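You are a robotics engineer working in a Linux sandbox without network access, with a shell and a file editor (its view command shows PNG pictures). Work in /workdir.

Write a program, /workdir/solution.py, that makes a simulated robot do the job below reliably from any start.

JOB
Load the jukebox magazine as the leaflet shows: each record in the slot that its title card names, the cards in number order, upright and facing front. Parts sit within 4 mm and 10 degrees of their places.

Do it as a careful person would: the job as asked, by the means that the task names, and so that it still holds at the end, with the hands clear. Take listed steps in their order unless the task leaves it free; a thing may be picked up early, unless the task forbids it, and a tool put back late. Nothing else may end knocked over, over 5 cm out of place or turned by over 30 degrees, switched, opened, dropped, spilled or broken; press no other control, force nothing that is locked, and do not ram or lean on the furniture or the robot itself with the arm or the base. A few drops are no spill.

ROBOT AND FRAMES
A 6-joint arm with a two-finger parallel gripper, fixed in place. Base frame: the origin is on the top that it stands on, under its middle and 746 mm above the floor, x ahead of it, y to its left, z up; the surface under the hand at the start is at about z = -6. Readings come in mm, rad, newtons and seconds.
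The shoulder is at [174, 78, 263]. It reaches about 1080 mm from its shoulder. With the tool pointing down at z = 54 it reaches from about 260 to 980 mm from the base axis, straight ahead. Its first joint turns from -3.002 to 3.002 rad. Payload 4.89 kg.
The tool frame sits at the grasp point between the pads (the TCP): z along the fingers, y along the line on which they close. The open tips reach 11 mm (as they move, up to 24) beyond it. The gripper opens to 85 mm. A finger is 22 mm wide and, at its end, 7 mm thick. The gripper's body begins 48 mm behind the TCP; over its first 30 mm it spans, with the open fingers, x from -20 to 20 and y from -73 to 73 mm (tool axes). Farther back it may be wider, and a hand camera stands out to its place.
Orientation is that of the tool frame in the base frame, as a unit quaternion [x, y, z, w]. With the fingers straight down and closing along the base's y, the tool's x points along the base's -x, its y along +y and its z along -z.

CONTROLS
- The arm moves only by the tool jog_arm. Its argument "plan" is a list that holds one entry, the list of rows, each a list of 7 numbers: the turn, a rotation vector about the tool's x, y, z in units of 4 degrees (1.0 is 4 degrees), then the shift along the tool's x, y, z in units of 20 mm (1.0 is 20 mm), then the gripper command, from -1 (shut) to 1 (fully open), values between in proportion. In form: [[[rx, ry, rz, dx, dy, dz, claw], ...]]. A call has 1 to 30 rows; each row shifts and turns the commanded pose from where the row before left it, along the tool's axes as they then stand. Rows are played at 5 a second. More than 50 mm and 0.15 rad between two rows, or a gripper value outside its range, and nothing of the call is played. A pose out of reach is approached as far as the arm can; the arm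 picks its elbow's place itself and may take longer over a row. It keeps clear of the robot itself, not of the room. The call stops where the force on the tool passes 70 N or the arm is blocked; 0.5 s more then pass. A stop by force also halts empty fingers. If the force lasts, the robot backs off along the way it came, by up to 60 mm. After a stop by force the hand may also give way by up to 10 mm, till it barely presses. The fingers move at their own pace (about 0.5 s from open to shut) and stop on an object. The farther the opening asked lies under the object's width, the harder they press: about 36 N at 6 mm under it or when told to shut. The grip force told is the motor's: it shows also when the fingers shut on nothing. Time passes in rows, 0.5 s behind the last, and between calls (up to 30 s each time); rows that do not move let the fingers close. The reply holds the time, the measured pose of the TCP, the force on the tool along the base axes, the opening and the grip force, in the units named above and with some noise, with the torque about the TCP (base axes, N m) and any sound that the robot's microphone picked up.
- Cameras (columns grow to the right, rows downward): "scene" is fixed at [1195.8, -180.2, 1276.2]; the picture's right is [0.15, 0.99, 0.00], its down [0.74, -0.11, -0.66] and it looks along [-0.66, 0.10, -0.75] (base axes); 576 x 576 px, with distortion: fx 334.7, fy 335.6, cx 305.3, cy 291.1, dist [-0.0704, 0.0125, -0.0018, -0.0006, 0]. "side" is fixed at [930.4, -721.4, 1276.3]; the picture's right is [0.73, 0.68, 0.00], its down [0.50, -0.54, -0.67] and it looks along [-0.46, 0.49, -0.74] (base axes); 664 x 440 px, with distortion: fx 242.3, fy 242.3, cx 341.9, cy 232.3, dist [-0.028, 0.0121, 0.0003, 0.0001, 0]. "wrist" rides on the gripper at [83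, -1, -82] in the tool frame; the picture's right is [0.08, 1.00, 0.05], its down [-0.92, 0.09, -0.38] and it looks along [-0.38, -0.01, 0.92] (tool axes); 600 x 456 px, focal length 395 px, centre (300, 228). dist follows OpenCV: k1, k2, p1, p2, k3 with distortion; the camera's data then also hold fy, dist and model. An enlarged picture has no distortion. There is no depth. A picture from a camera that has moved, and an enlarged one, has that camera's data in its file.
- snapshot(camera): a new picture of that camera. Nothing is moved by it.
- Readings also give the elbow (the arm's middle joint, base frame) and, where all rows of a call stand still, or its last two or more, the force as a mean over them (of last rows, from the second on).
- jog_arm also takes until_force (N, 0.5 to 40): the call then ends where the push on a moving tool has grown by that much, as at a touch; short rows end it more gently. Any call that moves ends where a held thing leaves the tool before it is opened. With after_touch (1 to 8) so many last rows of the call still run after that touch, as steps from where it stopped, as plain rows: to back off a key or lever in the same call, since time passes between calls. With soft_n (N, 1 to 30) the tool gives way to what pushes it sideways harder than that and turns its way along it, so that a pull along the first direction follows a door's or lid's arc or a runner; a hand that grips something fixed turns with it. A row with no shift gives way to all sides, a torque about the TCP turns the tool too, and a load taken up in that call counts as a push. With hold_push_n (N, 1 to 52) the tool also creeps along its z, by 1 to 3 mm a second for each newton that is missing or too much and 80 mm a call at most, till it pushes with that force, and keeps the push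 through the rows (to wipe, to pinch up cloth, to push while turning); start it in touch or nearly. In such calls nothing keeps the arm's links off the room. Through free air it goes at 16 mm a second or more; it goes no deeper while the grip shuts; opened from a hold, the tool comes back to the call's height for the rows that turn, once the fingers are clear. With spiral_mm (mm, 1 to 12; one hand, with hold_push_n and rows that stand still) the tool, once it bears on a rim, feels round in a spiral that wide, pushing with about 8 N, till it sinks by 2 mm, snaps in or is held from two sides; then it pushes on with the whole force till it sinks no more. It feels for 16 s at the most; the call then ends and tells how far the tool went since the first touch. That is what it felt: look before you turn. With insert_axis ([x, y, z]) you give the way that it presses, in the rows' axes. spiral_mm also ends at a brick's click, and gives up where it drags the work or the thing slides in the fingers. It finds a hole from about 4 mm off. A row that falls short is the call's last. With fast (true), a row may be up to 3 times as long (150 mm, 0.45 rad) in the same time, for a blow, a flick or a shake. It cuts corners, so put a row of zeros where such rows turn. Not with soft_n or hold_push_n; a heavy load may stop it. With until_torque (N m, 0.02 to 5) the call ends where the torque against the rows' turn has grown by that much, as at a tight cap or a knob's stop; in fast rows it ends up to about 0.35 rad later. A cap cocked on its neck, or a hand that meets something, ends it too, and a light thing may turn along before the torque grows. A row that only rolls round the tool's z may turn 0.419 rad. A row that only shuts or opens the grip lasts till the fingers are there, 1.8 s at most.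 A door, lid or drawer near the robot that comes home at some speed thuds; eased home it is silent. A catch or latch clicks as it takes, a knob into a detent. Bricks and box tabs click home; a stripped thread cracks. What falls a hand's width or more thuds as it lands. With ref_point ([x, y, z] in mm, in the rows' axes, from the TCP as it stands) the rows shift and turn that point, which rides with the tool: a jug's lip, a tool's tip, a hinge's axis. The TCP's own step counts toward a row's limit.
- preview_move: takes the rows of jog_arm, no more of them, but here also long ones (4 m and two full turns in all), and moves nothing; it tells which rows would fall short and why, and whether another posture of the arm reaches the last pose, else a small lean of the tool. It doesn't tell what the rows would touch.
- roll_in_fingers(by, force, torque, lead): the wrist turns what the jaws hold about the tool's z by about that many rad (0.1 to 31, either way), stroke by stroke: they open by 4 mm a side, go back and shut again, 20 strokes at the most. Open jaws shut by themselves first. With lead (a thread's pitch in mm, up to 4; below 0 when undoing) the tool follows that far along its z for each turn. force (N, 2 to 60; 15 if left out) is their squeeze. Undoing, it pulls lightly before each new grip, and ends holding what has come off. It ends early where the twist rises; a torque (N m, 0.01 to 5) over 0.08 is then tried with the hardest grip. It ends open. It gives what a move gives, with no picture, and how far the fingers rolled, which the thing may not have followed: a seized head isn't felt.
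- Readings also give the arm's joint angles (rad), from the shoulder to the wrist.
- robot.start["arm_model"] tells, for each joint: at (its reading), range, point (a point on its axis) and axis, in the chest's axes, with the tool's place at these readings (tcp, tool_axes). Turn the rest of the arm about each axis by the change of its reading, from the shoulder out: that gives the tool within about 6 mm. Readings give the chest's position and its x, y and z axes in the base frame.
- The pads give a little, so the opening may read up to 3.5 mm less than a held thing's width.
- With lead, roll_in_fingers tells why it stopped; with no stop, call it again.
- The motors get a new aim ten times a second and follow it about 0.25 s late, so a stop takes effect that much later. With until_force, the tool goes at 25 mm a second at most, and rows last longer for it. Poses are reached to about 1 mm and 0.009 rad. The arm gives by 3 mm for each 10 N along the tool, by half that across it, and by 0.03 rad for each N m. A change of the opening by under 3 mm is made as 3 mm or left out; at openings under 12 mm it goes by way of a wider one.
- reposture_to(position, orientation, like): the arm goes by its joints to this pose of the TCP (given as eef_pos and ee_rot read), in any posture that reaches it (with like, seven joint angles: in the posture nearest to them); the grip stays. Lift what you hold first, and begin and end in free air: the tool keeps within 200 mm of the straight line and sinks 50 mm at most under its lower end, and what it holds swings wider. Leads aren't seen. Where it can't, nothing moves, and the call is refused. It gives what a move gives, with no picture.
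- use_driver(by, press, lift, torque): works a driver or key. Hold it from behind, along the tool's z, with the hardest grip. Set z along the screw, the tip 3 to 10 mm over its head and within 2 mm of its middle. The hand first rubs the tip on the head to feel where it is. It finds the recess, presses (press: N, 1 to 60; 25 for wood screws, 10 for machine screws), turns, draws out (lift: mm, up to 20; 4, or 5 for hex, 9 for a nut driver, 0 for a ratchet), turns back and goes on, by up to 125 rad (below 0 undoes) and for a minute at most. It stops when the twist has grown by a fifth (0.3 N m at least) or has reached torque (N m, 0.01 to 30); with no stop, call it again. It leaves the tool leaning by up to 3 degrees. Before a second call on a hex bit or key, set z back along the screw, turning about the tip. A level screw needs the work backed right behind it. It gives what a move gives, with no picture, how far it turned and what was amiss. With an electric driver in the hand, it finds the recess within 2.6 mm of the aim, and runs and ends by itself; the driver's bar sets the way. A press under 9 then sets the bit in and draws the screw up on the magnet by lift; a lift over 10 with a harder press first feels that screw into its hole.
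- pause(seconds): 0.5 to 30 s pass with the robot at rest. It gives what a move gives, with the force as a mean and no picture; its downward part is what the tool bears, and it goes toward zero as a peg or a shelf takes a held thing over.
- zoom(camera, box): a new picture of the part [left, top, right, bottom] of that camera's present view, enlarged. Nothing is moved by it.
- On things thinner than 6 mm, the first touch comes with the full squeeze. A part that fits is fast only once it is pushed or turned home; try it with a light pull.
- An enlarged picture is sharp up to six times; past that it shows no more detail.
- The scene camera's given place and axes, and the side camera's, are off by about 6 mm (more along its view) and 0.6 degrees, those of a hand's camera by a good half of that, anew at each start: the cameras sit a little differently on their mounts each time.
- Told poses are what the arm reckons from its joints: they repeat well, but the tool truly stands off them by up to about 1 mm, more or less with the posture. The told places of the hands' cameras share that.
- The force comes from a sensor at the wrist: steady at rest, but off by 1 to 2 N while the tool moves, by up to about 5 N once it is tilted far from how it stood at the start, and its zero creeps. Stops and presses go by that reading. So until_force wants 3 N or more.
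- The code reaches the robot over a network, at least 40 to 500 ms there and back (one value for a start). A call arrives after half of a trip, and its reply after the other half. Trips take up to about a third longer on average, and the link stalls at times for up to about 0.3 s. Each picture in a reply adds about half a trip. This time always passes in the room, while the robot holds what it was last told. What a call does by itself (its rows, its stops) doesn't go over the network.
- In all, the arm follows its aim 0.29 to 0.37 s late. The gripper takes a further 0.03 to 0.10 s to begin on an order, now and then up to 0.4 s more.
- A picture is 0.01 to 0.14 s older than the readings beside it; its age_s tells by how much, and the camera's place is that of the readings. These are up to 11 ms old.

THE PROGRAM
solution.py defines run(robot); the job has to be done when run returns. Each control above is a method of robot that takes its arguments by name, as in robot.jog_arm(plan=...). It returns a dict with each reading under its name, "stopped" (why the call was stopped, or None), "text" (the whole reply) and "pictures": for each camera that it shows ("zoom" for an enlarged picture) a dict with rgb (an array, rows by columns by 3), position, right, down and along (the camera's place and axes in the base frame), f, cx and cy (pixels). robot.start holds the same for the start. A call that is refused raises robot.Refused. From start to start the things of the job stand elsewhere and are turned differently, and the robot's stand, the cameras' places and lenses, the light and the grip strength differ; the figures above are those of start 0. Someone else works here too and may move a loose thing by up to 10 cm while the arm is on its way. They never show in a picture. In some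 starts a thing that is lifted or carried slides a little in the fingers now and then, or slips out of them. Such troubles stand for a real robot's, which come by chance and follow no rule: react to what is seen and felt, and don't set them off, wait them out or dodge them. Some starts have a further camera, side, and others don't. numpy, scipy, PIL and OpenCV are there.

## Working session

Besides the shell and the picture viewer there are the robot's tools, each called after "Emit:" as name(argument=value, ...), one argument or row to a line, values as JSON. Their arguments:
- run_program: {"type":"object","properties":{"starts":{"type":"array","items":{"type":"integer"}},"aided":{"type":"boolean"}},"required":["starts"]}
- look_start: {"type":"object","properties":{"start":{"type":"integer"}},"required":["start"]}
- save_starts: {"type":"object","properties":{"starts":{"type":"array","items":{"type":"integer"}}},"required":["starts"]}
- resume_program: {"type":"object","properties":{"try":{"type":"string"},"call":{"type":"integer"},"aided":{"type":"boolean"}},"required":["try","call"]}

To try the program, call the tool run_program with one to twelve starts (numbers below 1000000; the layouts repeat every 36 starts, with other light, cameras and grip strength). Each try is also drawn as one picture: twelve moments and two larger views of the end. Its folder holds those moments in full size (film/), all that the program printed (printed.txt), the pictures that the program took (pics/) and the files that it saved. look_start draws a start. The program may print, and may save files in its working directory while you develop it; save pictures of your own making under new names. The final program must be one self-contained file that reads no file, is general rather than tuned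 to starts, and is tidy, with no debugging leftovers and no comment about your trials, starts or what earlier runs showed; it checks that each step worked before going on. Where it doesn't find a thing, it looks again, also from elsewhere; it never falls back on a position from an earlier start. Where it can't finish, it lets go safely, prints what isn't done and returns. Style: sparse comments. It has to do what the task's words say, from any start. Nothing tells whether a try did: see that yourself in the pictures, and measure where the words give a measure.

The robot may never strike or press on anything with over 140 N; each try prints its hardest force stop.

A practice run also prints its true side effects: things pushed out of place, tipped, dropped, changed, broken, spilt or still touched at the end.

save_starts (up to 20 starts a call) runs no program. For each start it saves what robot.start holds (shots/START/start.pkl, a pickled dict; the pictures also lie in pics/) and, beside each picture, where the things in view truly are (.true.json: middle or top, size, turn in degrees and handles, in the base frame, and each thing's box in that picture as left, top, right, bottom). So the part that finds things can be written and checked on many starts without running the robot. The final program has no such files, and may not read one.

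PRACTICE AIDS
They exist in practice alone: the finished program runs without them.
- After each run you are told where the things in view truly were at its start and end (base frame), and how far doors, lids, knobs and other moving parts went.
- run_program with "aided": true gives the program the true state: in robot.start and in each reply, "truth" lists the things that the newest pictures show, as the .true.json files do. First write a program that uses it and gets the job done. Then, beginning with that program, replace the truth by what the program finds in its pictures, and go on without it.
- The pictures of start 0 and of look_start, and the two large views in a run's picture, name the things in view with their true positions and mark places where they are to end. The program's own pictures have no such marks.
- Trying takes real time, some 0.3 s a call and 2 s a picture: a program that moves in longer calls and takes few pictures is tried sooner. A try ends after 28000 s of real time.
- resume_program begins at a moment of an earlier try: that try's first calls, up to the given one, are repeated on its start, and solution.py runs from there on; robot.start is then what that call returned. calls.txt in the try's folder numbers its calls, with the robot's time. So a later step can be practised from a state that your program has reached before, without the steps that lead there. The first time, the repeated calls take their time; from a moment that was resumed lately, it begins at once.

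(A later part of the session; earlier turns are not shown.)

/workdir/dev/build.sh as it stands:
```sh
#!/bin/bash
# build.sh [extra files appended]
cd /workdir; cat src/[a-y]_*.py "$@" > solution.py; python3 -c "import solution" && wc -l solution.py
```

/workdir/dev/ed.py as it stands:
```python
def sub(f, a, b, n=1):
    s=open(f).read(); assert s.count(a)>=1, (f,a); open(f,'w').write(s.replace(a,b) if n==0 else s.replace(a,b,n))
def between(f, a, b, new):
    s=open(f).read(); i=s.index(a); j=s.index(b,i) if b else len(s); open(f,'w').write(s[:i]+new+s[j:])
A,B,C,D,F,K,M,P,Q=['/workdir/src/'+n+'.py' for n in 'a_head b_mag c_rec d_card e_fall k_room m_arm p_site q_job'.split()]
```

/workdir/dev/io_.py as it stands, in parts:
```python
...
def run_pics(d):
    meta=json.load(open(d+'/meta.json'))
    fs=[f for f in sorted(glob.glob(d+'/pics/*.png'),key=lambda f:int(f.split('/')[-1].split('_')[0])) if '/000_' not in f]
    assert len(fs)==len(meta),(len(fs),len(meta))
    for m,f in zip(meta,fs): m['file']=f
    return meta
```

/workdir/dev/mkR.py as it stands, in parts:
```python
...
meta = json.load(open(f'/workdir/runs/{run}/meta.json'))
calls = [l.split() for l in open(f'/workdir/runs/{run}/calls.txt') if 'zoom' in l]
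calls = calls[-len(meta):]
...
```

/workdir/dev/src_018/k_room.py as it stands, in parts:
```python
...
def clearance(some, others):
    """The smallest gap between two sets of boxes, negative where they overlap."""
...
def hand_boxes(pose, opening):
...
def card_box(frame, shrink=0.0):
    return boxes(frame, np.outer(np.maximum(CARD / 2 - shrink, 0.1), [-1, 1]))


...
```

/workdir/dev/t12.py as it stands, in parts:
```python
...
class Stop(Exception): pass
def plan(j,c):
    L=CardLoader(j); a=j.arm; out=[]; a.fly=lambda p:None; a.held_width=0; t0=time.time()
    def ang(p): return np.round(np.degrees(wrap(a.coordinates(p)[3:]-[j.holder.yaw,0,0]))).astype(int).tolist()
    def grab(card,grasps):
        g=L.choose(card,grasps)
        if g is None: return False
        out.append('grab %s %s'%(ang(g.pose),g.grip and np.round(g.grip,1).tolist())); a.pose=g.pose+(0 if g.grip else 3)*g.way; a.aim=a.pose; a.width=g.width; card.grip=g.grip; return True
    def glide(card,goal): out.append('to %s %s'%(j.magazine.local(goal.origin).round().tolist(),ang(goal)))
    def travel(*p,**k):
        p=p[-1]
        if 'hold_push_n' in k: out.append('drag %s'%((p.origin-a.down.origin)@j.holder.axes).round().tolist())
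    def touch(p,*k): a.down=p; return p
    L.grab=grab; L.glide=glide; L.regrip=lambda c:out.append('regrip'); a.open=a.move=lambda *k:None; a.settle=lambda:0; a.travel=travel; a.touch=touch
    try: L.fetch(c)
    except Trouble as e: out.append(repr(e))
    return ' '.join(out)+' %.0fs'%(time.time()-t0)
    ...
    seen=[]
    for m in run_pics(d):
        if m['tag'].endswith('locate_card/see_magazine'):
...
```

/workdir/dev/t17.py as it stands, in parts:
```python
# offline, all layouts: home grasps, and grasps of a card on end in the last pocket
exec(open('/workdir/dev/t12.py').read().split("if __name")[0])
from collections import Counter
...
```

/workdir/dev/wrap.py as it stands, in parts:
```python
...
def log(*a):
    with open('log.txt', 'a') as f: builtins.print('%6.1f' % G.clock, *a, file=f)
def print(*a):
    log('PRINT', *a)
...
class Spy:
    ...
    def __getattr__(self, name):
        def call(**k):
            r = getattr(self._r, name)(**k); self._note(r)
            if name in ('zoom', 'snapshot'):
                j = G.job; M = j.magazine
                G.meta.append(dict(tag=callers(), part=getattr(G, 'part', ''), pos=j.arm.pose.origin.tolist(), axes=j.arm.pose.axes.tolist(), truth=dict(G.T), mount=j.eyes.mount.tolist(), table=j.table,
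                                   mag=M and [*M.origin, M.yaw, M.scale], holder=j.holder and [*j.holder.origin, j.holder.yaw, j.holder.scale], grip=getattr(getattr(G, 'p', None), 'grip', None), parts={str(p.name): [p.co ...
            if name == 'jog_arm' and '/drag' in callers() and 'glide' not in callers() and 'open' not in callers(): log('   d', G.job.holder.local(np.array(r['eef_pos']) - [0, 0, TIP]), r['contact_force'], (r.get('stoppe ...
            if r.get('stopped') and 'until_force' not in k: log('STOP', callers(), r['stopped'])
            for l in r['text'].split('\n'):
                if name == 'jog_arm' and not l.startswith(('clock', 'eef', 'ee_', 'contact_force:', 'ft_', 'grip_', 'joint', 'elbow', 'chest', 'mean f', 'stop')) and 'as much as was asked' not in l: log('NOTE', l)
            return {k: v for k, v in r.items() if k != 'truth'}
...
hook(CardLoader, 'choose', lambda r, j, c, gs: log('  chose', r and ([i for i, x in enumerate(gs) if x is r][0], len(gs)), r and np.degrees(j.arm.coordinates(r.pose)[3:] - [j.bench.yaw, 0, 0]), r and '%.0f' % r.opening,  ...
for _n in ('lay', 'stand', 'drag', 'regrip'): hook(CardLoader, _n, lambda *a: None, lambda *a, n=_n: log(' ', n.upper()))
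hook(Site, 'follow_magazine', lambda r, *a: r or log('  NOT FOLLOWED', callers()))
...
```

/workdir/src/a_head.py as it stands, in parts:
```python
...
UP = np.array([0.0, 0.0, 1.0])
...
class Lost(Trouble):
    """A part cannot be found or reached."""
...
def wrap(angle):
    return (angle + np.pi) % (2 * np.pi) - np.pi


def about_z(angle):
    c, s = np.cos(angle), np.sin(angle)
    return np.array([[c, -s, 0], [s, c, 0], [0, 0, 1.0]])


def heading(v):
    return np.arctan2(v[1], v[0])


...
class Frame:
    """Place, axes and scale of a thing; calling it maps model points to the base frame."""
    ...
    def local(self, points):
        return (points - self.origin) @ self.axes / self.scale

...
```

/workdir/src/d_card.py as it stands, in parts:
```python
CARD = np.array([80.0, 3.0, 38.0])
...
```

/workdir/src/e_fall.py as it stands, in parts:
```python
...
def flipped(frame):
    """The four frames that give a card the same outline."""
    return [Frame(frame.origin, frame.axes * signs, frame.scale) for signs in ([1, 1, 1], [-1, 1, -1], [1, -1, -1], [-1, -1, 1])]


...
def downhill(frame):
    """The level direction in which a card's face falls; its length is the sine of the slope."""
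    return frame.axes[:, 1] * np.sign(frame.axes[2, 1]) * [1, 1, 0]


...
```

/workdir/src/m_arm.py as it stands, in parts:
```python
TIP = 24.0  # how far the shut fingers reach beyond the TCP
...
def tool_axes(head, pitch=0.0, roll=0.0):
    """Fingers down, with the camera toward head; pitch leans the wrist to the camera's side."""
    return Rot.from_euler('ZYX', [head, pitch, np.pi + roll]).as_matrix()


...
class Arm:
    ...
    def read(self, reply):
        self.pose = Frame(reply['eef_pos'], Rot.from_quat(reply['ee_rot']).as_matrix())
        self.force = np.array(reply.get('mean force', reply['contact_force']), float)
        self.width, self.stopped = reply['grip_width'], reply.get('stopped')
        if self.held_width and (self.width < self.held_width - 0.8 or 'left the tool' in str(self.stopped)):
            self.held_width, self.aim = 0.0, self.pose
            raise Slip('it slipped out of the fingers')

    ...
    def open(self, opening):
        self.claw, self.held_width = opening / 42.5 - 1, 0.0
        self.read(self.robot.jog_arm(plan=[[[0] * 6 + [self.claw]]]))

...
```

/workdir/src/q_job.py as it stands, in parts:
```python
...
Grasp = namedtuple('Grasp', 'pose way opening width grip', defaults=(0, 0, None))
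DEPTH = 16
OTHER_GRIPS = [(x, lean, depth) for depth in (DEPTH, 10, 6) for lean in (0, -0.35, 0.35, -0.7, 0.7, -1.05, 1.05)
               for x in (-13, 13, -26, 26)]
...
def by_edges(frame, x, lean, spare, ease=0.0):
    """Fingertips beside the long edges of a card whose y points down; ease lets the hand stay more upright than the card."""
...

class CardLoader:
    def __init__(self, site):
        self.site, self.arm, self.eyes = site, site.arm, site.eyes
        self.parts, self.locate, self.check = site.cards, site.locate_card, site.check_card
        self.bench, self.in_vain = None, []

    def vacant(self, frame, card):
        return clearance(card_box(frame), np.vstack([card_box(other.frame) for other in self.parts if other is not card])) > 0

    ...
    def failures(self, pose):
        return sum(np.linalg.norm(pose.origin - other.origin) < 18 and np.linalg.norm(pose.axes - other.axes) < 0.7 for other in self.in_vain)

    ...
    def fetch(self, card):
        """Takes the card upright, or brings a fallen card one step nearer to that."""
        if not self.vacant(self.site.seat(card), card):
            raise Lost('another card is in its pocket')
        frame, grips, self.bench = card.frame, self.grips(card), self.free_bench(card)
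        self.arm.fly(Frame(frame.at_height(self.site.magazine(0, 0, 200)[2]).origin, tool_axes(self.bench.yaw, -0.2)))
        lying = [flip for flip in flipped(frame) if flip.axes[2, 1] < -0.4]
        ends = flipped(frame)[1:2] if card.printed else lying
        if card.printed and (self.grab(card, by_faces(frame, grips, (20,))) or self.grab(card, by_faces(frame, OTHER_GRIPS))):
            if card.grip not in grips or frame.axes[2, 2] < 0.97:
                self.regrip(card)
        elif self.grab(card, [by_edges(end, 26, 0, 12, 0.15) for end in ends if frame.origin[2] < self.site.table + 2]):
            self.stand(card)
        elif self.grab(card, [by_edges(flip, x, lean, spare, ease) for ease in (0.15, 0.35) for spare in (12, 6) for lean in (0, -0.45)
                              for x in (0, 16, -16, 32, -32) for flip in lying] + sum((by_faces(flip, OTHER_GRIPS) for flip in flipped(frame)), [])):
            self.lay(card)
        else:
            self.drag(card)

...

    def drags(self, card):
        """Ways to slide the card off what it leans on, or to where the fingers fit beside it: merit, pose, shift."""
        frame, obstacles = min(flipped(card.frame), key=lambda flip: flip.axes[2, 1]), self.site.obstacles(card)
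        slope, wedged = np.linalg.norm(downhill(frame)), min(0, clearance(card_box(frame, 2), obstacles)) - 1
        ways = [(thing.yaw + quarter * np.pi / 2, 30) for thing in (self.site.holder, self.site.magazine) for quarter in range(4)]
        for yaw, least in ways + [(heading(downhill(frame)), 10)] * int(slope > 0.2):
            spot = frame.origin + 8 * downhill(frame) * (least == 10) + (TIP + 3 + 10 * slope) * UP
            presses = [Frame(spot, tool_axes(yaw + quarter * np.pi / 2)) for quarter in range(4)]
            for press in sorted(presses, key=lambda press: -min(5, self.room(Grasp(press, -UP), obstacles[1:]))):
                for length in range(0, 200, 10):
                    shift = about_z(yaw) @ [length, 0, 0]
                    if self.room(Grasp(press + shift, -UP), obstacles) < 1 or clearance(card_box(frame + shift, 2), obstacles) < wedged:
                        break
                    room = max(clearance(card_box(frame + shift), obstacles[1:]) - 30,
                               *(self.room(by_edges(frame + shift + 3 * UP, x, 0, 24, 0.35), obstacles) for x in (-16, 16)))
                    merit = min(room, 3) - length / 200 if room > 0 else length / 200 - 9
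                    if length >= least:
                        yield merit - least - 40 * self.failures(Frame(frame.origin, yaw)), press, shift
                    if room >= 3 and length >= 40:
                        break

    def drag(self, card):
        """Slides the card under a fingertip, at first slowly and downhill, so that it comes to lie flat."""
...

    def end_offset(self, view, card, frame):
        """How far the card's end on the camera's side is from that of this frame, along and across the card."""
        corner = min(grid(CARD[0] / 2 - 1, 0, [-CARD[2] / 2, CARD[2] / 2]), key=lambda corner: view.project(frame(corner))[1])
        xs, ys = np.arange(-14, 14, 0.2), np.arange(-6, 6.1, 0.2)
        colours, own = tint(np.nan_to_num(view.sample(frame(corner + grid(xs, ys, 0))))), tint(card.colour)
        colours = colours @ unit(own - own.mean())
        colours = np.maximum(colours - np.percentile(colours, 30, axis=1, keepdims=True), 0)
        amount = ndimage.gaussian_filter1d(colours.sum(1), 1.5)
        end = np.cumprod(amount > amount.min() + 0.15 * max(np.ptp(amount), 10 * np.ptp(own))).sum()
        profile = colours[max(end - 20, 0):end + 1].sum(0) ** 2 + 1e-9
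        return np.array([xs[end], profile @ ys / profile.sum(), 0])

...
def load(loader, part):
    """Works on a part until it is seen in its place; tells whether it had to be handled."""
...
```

```bash
cd /workdir && python3 - <<'P'
exec(open('/workdir/dev/ed.py').read())
between(Q,"    def drags(self, card):","    def end_offset(",'''    def slides(self, card):
        """Ways to slide the card off what it leans on, or to where the fingers fit beside it."""
        frame, obstacles = min(flipped(card.frame), key=lambda flip: flip.axes[2, 1]), self.site.obstacles(card)
        slope, wedged = np.linalg.norm(downhill(frame)), min(0, clearance(card_box(frame, 2), obstacles)) - 1
        ways = [(thing.yaw + quarter * np.pi / 2, 30) for thing in (self.site.holder, self.site.magazine) for quarter in range(4)]
        for yaw, least in ways + [(heading(downhill(frame)), 10)] * int(slope > 0.2):
            way, merits = about_z(yaw)[:, 0], {}
            for length in range(0, 200, 10):
                there = frame + length * way
                if clearance(card_box(there, 2), obstacles) < wedged:
                    break
                room = max(clearance(card_box(there), obstacles[1:]) - 30,
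                           *(self.room(by_edges(there + 3 * UP, x, 0, 24, 0.35), obstacles) for x in (-16, 16)))
                merits[length] = (min(room, 3) - length / 200 if room > 0 else length / 200 - 9) - least / 4
                if room >= 3 and length >= 40:
                    break
            for pose, pushed in sliding_poses(frame, way):
                worth, room = 7 * pushed - 20 * self.failures(Frame(pose.origin, yaw)), 5
                for length, merit in merits.items():
                    room = min(room, self.room(Grasp(pose + (length + 4) * way, -UP), obstacles))
                    if room < 1:
                        break
                    if length >= least:
                        yield Slide(merit + worth + room / 100, pose, way, length, pushed)

    def slide(self, card):
        """Pushes the card by its edge, or else draws it along under a fingertip, a little downhill so that it comes to lie flat."""
        arm, slide = self.arm, max(self.slides(card), key=lambda slide: slide.merit, default=None)
        if slide is None:
            raise Lost('the fingers cannot get at it')
        _, pose, way, length, pushed = slide
        across = np.cross(UP, way)
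        aside = across * np.clip(25 * across @ downhill(card.frame), -7, 7)
        self.in_vain.append(Frame(pose.origin, heading(way)))
        arm.open(0)
        self.glide(card, pose + 45 * UP)
        arm.travel(pose + 10 * UP, step=4, until_force=5)
        if pushed:
            arm.travel(pose + -4 * UP, step=1.5, until_force=4)
            start = arm.aim + 0.5 * UP
            arm.travel(start, start + aside + (length + 4) * way, step=4, until_force=10)
        else:
            start, stops = arm.touch(pose + -25 * UP), np.r_[0:min(length, 20), min(length, 20):length:10j]
            arm.travel(*(start + stop * way + min(stop / 20, 1) * aside for stop in stops), until_force=20, hold_push_n=8)
            arm.aim = arm.pose
        card.frame += (arm.pose.origin - start.origin) * [1, 1, 0]

''')
sub(Q,"self.drag(card)","self.slide(card)")
sub(Q,"DEPTH = 16\n","Slide = namedtuple('Slide', 'merit pose way length pushed')\nDEPTH = 16\n")
sub(Q,"class CardLoader:",'''def sliding_poses(frame, way):
    """Poses of the shut fingers for sliding a card this way, and whether they are behind its edge or on its face."""
    normal, slope = frame.axes[:, 1], downhill(frame)
    along = way * abs(normal[2]) - UP * (way @ slope)
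    edge = frame.origin - frame.scale * along / np.max(2 * abs(along @ frame.axes) / CARD + 1e-9)
    for quarter in (1, 3, 0, 2):
        axes = tool_axes(heading(way) + quarter * np.pi / 2)
        for depth in (2, -1):
            pose = Frame(edge + (TIP - depth) * UP, axes)
            while clearance(hand_boxes(pose + -4 * UP, 0), card_box(frame)) < 4:
                pose += -way
            yield pose, True
        yield Frame(frame.origin + 8 * slope + (TIP + 3 + 10 * np.linalg.norm(slope)) * UP, axes), False


class CardLoader:''')
sub(Q,"""                worth, room = 7 * pushed - 20 * self.failures(Frame(pose.origin, yaw)), 5
""","""                worth, room = 7 * pushed - 20 * self.failures(Frame(pose.origin, yaw)), self.room(Grasp(pose, -UP), obstacles)
""")
W='/workdir/dev/wrap.py'
sub(W,"'/drag' in","'/slide' in"); sub(W,"'drag', 'regrip'","'slide', 'regrip'")
sub(W,"log('   d', ","log('   d', 'H' * ('hold_push_n' in k), ")
sub('/workdir/dev/ls.sh',"'DRAG'","'DRAG','SLIDE'")
sub('/workdir/dev/t12.py',"    L.grab=grab;","""    def slide(c):
        s=max(L.slides(c),key=lambda s:s.merit,default=None); out.append('NONE' if s is None else '%s %.1f %s from %s %s'%('push' if s.pushed else 'drag',s.merit,(s.length*s.way@j.holder.axes).round()[:2],j.holder.local(s.pose.origin-TIP*UP).round(),ang(s.pose)[0]))
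    L.slide=slide
    L.grab=grab;""")
sub('/workdir/dev/t12.py',"for m in run_pics(d):","for m in json.load(open(d+'/meta.json')):")
P
export OMP_NUM_THREADS=1; dev/build.sh && python3 dev/t12.py runs/025_start4 runs/026_start4 runs/01[6-9]_* 2>&1 | grep -v " grab " | cut -c1-170
```

```text
1437 solution.py
_start4 red  [-44.  33.  12.] [-0. 10.  3.] push 1.8 [150.  -0.] from [-100.   33.   12.] 0 4s
_start4 red  [54. 32. 13.] [-0. 10. -3.] push 2.3 [50. -0.] from [-3. 32. 15.] 0 4s
_start4 red  [53. 31. 14.] [  0. -10.  -3.] push 2.3 [50. -0.] from [-3. 31. 17.] 0 5s
_start4 red  [50. 30.  9.] [ 0. 10. -1.] push 2.3 [50. -0.] from [-8. 30. 11.] 90 4s
_start4 red  [-44.  34.  12.] [-0. 10.  3.] push 1.8 [150.  -0.] from [-100.   34.   12.] 0 5s
_start4 red  [-16.  33.  12.] [-0.  9. -3.] push 2.0 [120.   0.] from [-72.  33.  13.] 0 5s
_start4 red  [-17.  33.  13.] [-0. 10.  3.] push 2.0 [120.   0.] from [-73.  33.  13.] 0 5s
_start4 red  [49. 34. 13.] [ 0. 10. -3.] push 2.3 [50. -0.] from [-7. 34. 12.] -180 4s
_start4 red  [49. 34. 13.] [ 0. 10. -3.] push 2.3 [50. -0.] from [-7. 34. 12.] 0 4s
_start4 red  [54. 31. 13.] [ 0.  9. -4.] push 2.3 [50. -0.] from [-5. 31. 14.] 90 5s
_start1 gree [-56.  20.  16.] [ 0. -9. -5.] push -4.4 [-0. 10.] from [-56. -13.  26.] -90 4s
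_start1 gree [-31.  23.  16.] [ 0. -9. -4.] push 1.9 [130.   0.] from [-88.  23.  19.] 0 5s
_start1 gree [-24.  23.  16.] [ 1. -9. -4.] push 1.9 [130.   0.] from [-84.  23.  14.] 90 5s
_start1 gree [-24.  23.  16.] [ 1. -9. -3.] push 1.9 [130.   0.] from [-84.  23.  14.] 90 4s
start12 yell [-108.  -96.    5.] [ 0. 10.  1.] drag -4.6 [ -0. -30.] from [-108.  -97.    9.] 0 5s
_start9 red  [-52. -29.   9.] [ 0. 10. -0.] push 1.8 [150.   0.] from [-110.  -29.    9.] -90 2s
_start9 red  [-57.  94.   6.] [ -0. -10.  -2.] drag 0.4 [-0. 30.] from [-57.  95.  11.] 0 3s
_start9 gree [-54. -34.  26.] [ 0.  0. 10.] push -8.5 [189.  16.] from [-110.  -39.   46.] -175 5s
_start9 gree [ -29. -186.    4.] [ -0. -10.   1.] NONE 3s
_start9 gree [ -29. -186.    5.] [ -0. -10.   1.] NONE 3s
_start9 gree [ -29. -186.    4.] [ -0. -10.   1.] NONE 3s
_start0 gree [-62. -22.  11.] [-0.  9.  3.] drag -5.2 [160.   0.] from [-62. -25.  17.] 0 3s
start12 blue [  -0. -184.    5.] [ -0. -10.  -0.] NONE 2s
_start3 oran [47. 15. 17.] [-0. -8. -5.] push 2.2 [70.  0.] from [-8. 15. 16.] -180 4s
_start5 blue [  -3. -173.    8.] [-0. 10.  1.] NONE 2s
_start0 purp [-329. -175.    2.] [  0. -10.  -0.] Lost('another card is in its pocket') 0s
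_start0 purp [   1. -189.    5.] [  0. -10.  -0.] Lost('another card is in its pocket') 0s
_start0 purp [   0. -190.    5.] [  0. -10.  -0.] Lost('another card is in its pocket') 0s
_start0 purp [  -1. -190.    5.] [  0. -10.  -0.] Lost('another card is in its pocket') 0s
_start0 purp [  -0. -190.    5.] [  0. -10.  -0.] Lost('another card is in its pocket') 0s
_start0 purp [  -1. -190.    5.] [  0. -10.  -0.] Lost('another card is in its pocket') 0s
_start3 oran [-554.  -38.   20.] [0. 9. 3.] NONE 2s
_start3 purp [ -85. -157.    4.] [-0. 10.  1.] Lost('another card is in its pocket') 0s
_start3 purp [ -85. -158.    4.] [ 0. 10. -1.] Lost('another card is in its pocket') 0s
_start3 red  [-471.  106.   42.] [-0.  9.  5.] push 5.0 [ 0. 10.] from [-471.   74.   53.] -90 2s
_start3 red  [-52. -66.  14.] [ 0.  7. -7.] push -4.0 [  0. -80.] from [-52. -37.  29.] -90 4s
_start3 oran [-57. -66.  14.] [-0.  7. -7.] push -3.9 [   2. -120.] from [-58. -38.  29.] 1 5s
_start3 oran [-57. -66.  14.] [0. 7. 7.] push -3.9 [   1. -120.] from [-57. -38.  29.] 0 5s
_start0 gree [-65. -21.  12.] [ 0. 10.  3.] drag -5.2 [160.   0.] from [-65. -23.  17.] 0 3s
_start0 gree [-49. -23.  11.] [ 0. 10. -2.] push 1.8 [150.  -0.] from [-107.  -23.   13.] 0 3s
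_start3 yell [-210.  -96.   13.] [ 0. -8. -6.] drag 0.3 [ -3. -50.] from [-210. -101.   21.] -3 4s
_start3 yell [-210.  -97.   13.] [-0. -8. -6.] drag 0.3 [ -3. -50.] from [-210. -101.   21.] -3 4s
_start3 yell [-189.  -93.   14.] [ 0. -7. -7.] push 7.3 [ -5. -50.] from [-186.  -64.   29.] 84 4s
_start3 yell [-188.  -93.   15.] [ 0. -7. -7.] push 7.3 [ -4. -50.] from [-186.  -64.   29.] 85 4s
```

```bash
cd /workdir && python3 - <<'P'
exec(open('/workdir/dev/ed.py').read())
between(Q,"    for quarter in (1, 3, 0, 2):","class CardLoader:",'''    for lean, quarter in product((0, 0.3), (1, 3, 0, 2)):
        axes = Rot.from_rotvec(lean * np.cross(UP, way)).as_matrix() @ tool_axes(heading(way) + quarter * np.pi / 2)
        tip = TIP * axes[:, 2] - abs(axes[2, :2]) @ [11, 6.5] * UP
        for depth in (2, -1):
            pose = Frame(edge - depth * UP - tip, axes)
            while clearance(hand_boxes(pose + -4 * UP, 0), card_box(frame)) < 4:
                pose += -way
            yield pose, True
        yield Frame(frame.origin + 8 * slope + (3 + 10 * np.linalg.norm(slope)) * UP - tip, axes), False


''')
sub(Q,"""                worth, room = 7 * pushed - 20 * self.failures(Frame(pose.origin, yaw)), self.room(Grasp(pose, -UP), obstacles)
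""","""                worth = 7 * pushed - 20 * self.failures(Frame(pose.origin, yaw)) - pose.axes[2, 2]
                room = min(5, self.room(Grasp(pose, -UP), obstacles))
""")
sub(Q,"room / 100, pose","room / 50, pose")
P
export OMP_NUM_THREADS=1; dev/build.sh && python3 dev/t12.py runs/025_start4 runs/01[7-9]_* 2>&1 | grep -v " grab \|Lost" | cut -c1-170; dev/build.sh dev/wrap.py dev/expR.py
```

```text
1439 solution.py
_start4 red  [-44.  33.  12.] [-0. 10.  3.] push 2.8 [150.  -0.] from [-100.   33.   12.] 0 6s
_start4 red  [54. 32. 13.] [-0. 10. -3.] push 3.4 [50. -0.] from [-5. 32. 12.] 90 6s
_start4 red  [53. 31. 14.] [  0. -10.  -3.] push 3.4 [50. -0.] from [-6. 31. 14.] 90 6s
_start4 red  [50. 30.  9.] [ 0. 10. -1.] push 3.4 [50. -0.] from [-8. 30. 11.] 90 5s
_start0 gree [-62. -22.  11.] [-0.  9.  3.] push 2.7 [160.   0.] from [-117.  -22.   14.] 90 6s
start12 blue [  -0. -184.    5.] [ -0. -10.  -0.] NONE 3s
_start3 oran [47. 15. 17.] [-0. -8. -5.] push 3.2 [70.  0.] from [-8. 15. 16.] -180 7s
_start5 blue [  -3. -173.    8.] [-0. 10.  1.] NONE 4s
_start3 oran [-554.  -38.   20.] [0. 9. 3.] NONE 3s
_start3 red  [-471.  106.   42.] [-0.  9.  5.] push 6.0 [ 0. 10.] from [-471.   72.   50.] 0 3s
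_start3 red  [-52. -66.  14.] [ 0.  7. -7.] push -3.0 [  0. -80.] from [-52. -35.  26.] 0 6s
_start3 oran [-57. -66.  14.] [-0.  7. -7.] push -2.9 [   2. -120.] from [-58. -38.  29.] 1 7s
_start3 oran [-57. -66.  14.] [0. 7. 7.] push -2.9 [   1. -120.] from [-57. -38.  29.] 0 7s
_start0 gree [-65. -21.  12.] [ 0. 10.  3.] push 2.7 [160.   0.] from [-117.  -21.   16.] 0 4s
_start0 gree [-49. -23.  11.] [ 0. 10. -2.] push 2.9 [150.  -0.] from [-107.  -23.   13.] 0 4s
_start3 yell [-210.  -96.   13.] [ 0. -8. -6.] push 8.3 [ -3. -50.] from [-208.  -70.   26.] 177 5s
_start3 yell [-210.  -97.   13.] [-0. -8. -6.] push 8.3 [ -3. -50.] from [-208.  -71.   26.] 177 5s
_start3 yell [-189.  -93.   14.] [ 0. -7. -7.] push 8.3 [ -5. -50.] from [-186.  -66.   29.] -6 5s
_start3 yell [-188.  -93.   15.] [ 0. -7. -7.] push 8.3 [ -4. -50.] from [-186.  -64.   26.] 85 5s
1576 solution.py
```

Emit:
resume_program(
  try="023_start4",
  call=219,
  aided=true,
)

```text
start 4: the program ran to its end; ended at 958 s after 247 calls; force stops 1, the hardest at 70 N; side effects: none; picture: runs/027_start4/film.png
truly, at the start (base frame, mm): red record middle [736.0, -356.0, 93.0], turned 133.0 degrees; red title card middle [401.0, 6.0, 19.0], turned 133.0 degrees; yellow record middle [845.0, -294.0, 93.0], turned 133.0 degrees; yellow title card middle [409.0, 157.0, 19.0], turned 133.0 degrees; green record middle [664.0, -396.0, 93.0], turned 133.0 degrees; green title card middle [441.0, 44.0, 19.0], turned 133.0 degrees; blue record middle [772.0, -335.0, 93.0], turned 133.0 degrees; blue title card middle [330.0, 82.0, 19.0], turned 133.0 degrees; orange record middle [700.0, -376.0, 93.0], turned 133.0 degrees; orange title card middle [370.0, 120.0, 19.0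], turned 133.0 degrees; purple record middle [808.0, -315.0, 93.0], turned 133.0 degrees; purple title card middle [481.0, 82.0, 19.0], turned 133.0 degrees; record magazine middle [576.0, -135.0, 24.0], turned 127.0 degrees; magazine leaflet middle [433.0, -356.0, 120.0], turned 135.0 degrees
truly, at the end (base frame, mm): red record middle [604.0, -247.0, 93.0], turned 37.0 degrees; red title card middle [680.0, -165.0, 45.0], turned 127.0 degrees; yellow record middle [576.0, -211.0, 93.0], turned 37.0 degrees; yellow title card middle [409.0, 157.0, 19.0], turned 133.0 degrees; green record middle [562.0, -193.0, 93.0], turned 37.0 degrees; green title card middle [443.0, 46.0, 19.0], turned 133.0 degrees; blue record middle [532.0, -154.0, 93.0], turned 37.0 degrees; blue title card middle [330.0, 82.0, 19.0], turned 133.0 degrees; orange record middle [503.0, -116.0, 93.0], turned 37.0 degrees; orange title card middle [370.0, 120.0, 19.0], turned 133.0 degrees; purple record middle [474.0, -78.0, 93.0], turned 37.0 degrees; purple title card middle [481.0, 82.0, 19.0], turned 133.0 degrees; record magazine middle [576.0, -135.0, 24.0], turned 127.0 degrees
```

```bash
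cd /workdir && sed -n '/LOAD red card/,$p' runs/027_start4/log.txt | grep -v "chose None\|FINAL\|refit\|Not done" | cut -c1-200 | head -60
```

```text
 427.6 LOAD red card
 444.1   inspect [-43.9  32.9] 0.90
 467.9   inspect [-52. -35.] 0.87
 477.6 LOCATED red card   H [-44.1  33.3  13.2] up [0.1 9.6 2.7] err [-0.  -0.9 -0.6] at [228.1  72.8 -47.2] home[  8.7 -22.1 -13.4] tilt 105 yaw 2
 480.8   SLIDE
 492.1    d  [-99.7  33.2  23.6] [0.6, -0.6, 0.2] 
 494.9    d  [-99.8  33.2  10.3] [0.5, -0.8, 0.3] 
 501.8    d  [13.5 27.7 10.2] [0.2, -0.3, -0.9] 
 504.6    d  [52.  24.9  9.9] [0.6, -1.1, -0.1] 
 523.7   inspect [108.1  24.9] 0.40
 548.5   inspect [-52. -35.] 0.76
 569.4   inspect [ 52. -35.] 0.18
 589.8   inspect [-52.  35.] 0.86
 599.4 LOCATED red card   H [-12.5  27.4   7.9] up [-0.3 10.  -0.4] err [-0.4  0.1 -0.9] at [259.   70.4 -52.2] home[ 39.3 -27.4 -18.4] tilt 90 yaw 6
 602.6   SLIDE
 614.1    d  [-70.2  27.8  20. ] [0.3, -0.8, -0.4] 
 617.1    d  [-70.2  27.7   6.5] [0.7, -1.0, 0.4] stopped in row 10: the force on the tool changed by as much as was ask
 624.0    d  [42.4 27.8  6.9] [0.7, -1.2, -0.1] 
 645.8   inspect [100.   27.5] 0.77
 670.8   inspect [-52. -35.] 0.37
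 691.2   inspect [ 52. -35.] 1.00
 701.2 LOCATED red card   H [89.6 28.8  8.1] up [ 0.3 10.  -0.4] err [-1.5 -0.4 -0.7] at [359.9  80.9 -52.2] home[141.  -26.9 -18.8] tilt 90 yaw 6
 704.5   chose (17, 752) [  0.  -24.1  -0. ] 50 None
 720.3 STOP load/load/fetch/grab/take/open stopped in row 1: the force on the tool passed its limit at 70 N (the readings are from after the stop); the commanded pose is now the measured one
 720.3   took 38.0 38.0 [17.1, 18.0] 38.2 [ 2.3 -1.5  7.1] inhand [-38.5   1.8   1.8] tilt 90
 720.3   LAY
 720.3   chose (38, 64) [178.3 -54.3   3.6] 50 None
 765.3   inspect [  -1.  -190.5] 0.97
 776.3 LOCATED red card   H [  -3.7 -189.4    1.5] up [ 0. 10. -0.] err [-0.5 -1.5 -1.3] at [ 291.1 -145.   -58.2] home[  49.8 -245.3  -24.6] tilt 90 yaw -172
 779.5   chose (0, 2) [182.1  -0.   -0. ] 50 None
 797.2   took 38.0 38.0 [17.8, 17.6] 38.1 [ 0.3 -1.1  5.4] inhand [-27.3  -0.7  19.4] tilt 90
 797.2   STAND
 797.2   chose (3, 16) [ 86.2 -83.2  -2. ] 50 None
 834.4   inspect [-185.1  -85.5] 1.15
 845.6 LOCATED red card printed  H [-186.2  -98.3   49.4] up [ 9.8 -2.1 -0.1] err [-1.4 -1.1 -0.3] at [ 99.7 -73.8 -11.4] home[-133.8 -155.3   23. ] tilt 90 yaw -90
 848.9   chose (16, 168) [186.8 -48.8 -18.3] 20 [-13.    0.7  16. ]
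 865.8   took 3.1 3.1 [19.7, 18.9] 3.0 [-2.4 -1.7 -1.6] inhand [13.  -1.7 17.3] tilt 90
 865.8   REGRIP
 884.0   held [-2.4 -0.5] true [ 2.  -1.3  0.8] 3
 888.9   took 3.1 3.1 [18.5, 18.6] 3.0 [ 1.8 -0.5 -0.2] inhand [-8.8  0.9 25.5] tilt 0
 897.7   held [ 4.6 -0.2] true [ 4.3 -0.9  0.6] 0
 899.8   REGRIP
 914.4   held [ 4.  -1.4] true [ 4.8 -1.2  0.8] 3
 918.4   took 3.1 3.1 [19.1, 18.5] 3.0 [ 2.4 -0.8 -0.3] inhand [-13.1   1.2  25.2] tilt 0
 918.4 PRINT red card: it had shifted in the fingers
 927.4   held [-0.  -0.3] true [-0.1 -0.4  1.2] 0
 935.4   press [ 0.1 -0.8  8.7] [1.9 0.3 2.1]
 940.7   press [1.2 0.1 6.8] [ 2.  -0.3  1.6]
 944.2   lowered True [ 1.9 -0.   2.2] inhand [-13.3   1.1  23.6] tilt 4
 955.4 CHECK red card True sup 0.92 [-0.1  1.5 -0.1] [-6.4 -0.3 -0.2] true [1.2 2.2 0.2] tilt 6 yaw -0
 955.4 PRINT The job is not finished: experiment ends
```

```bash
cd /workdir && python3 - <<'P'
exec(open('/workdir/dev/ed.py').read())
sub(Q,"for depth in (2, -1):","for depth in (5, 2, -1):")
sub(Q," - pose.axes[2, 2]\n"," - pose.axes[2, 2] - (pose(0, 0, TIP) - frame.origin)[2] / 30\n")
P
export OMP_NUM_THREADS=1; dev/build.sh && python3 dev/t12.py runs/025_start4 runs/019_* 2>&1 | grep -v " grab \|Lost" | cut -c1-170; cp -r src dev/src_028
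cat > dev/judge.py <<'P'
"""judge.py RUNDIR...: nothing but printed.txt"""
import sys
for d in sys.argv[1:]:
    t=open(d+'/printed.txt').read().strip().replace('it slipped out of the fingers','slip').split('\n')
    print(d.split('/')[-1], open(d+'/calls.txt').read().strip().split('\n')[-1].split()[1], ' | '.join(t)[:400])
P
```

```text
1439 solution.py
_start4 red  [-44.  33.  12.] [-0. 10.  3.] push 2.8 [150.  -0.] from [-100.   33.   12.] 0 7s
_start4 red  [54. 32. 13.] [-0. 10. -3.] push 3.5 [50. -0.] from [-5. 32.  9.] 90 8s
_start4 red  [53. 31. 14.] [  0. -10.  -3.] push 3.4 [50. -0.] from [-6. 31. 11.] 90 8s
_start4 red  [50. 30.  9.] [ 0. 10. -1.] push 3.3 [50. -0.] from [-8. 30.  8.] 90 6s
_start0 gree [-65. -21.  12.] [ 0. 10.  3.] push 2.8 [160.   0.] from [-121.  -21.    8.] -90 7s
_start0 gree [-49. -23.  11.] [ 0. 10. -2.] push 2.9 [150.  -0.] from [-107.  -23.   10.] 0 7s
_start3 yell [-210.  -96.   13.] [ 0. -8. -6.] push 7.8 [ -3. -50.] from [-208.  -68.   23.] -3 8s
_start3 yell [-210.  -97.   13.] [-0. -8. -6.] push 7.8 [ -3. -50.] from [-208.  -69.   23.] -3 9s
_start3 yell [-189.  -93.   14.] [ 0. -7. -7.] push 8.0 [ -5. -50.] from [-186.  -64.   23.] 84 9s
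_start3 yell [-188.  -93.   15.] [ 0. -7. -7.] push 8.0 [ -4. -50.] from [-186.  -64.   23.] 85 8s
```

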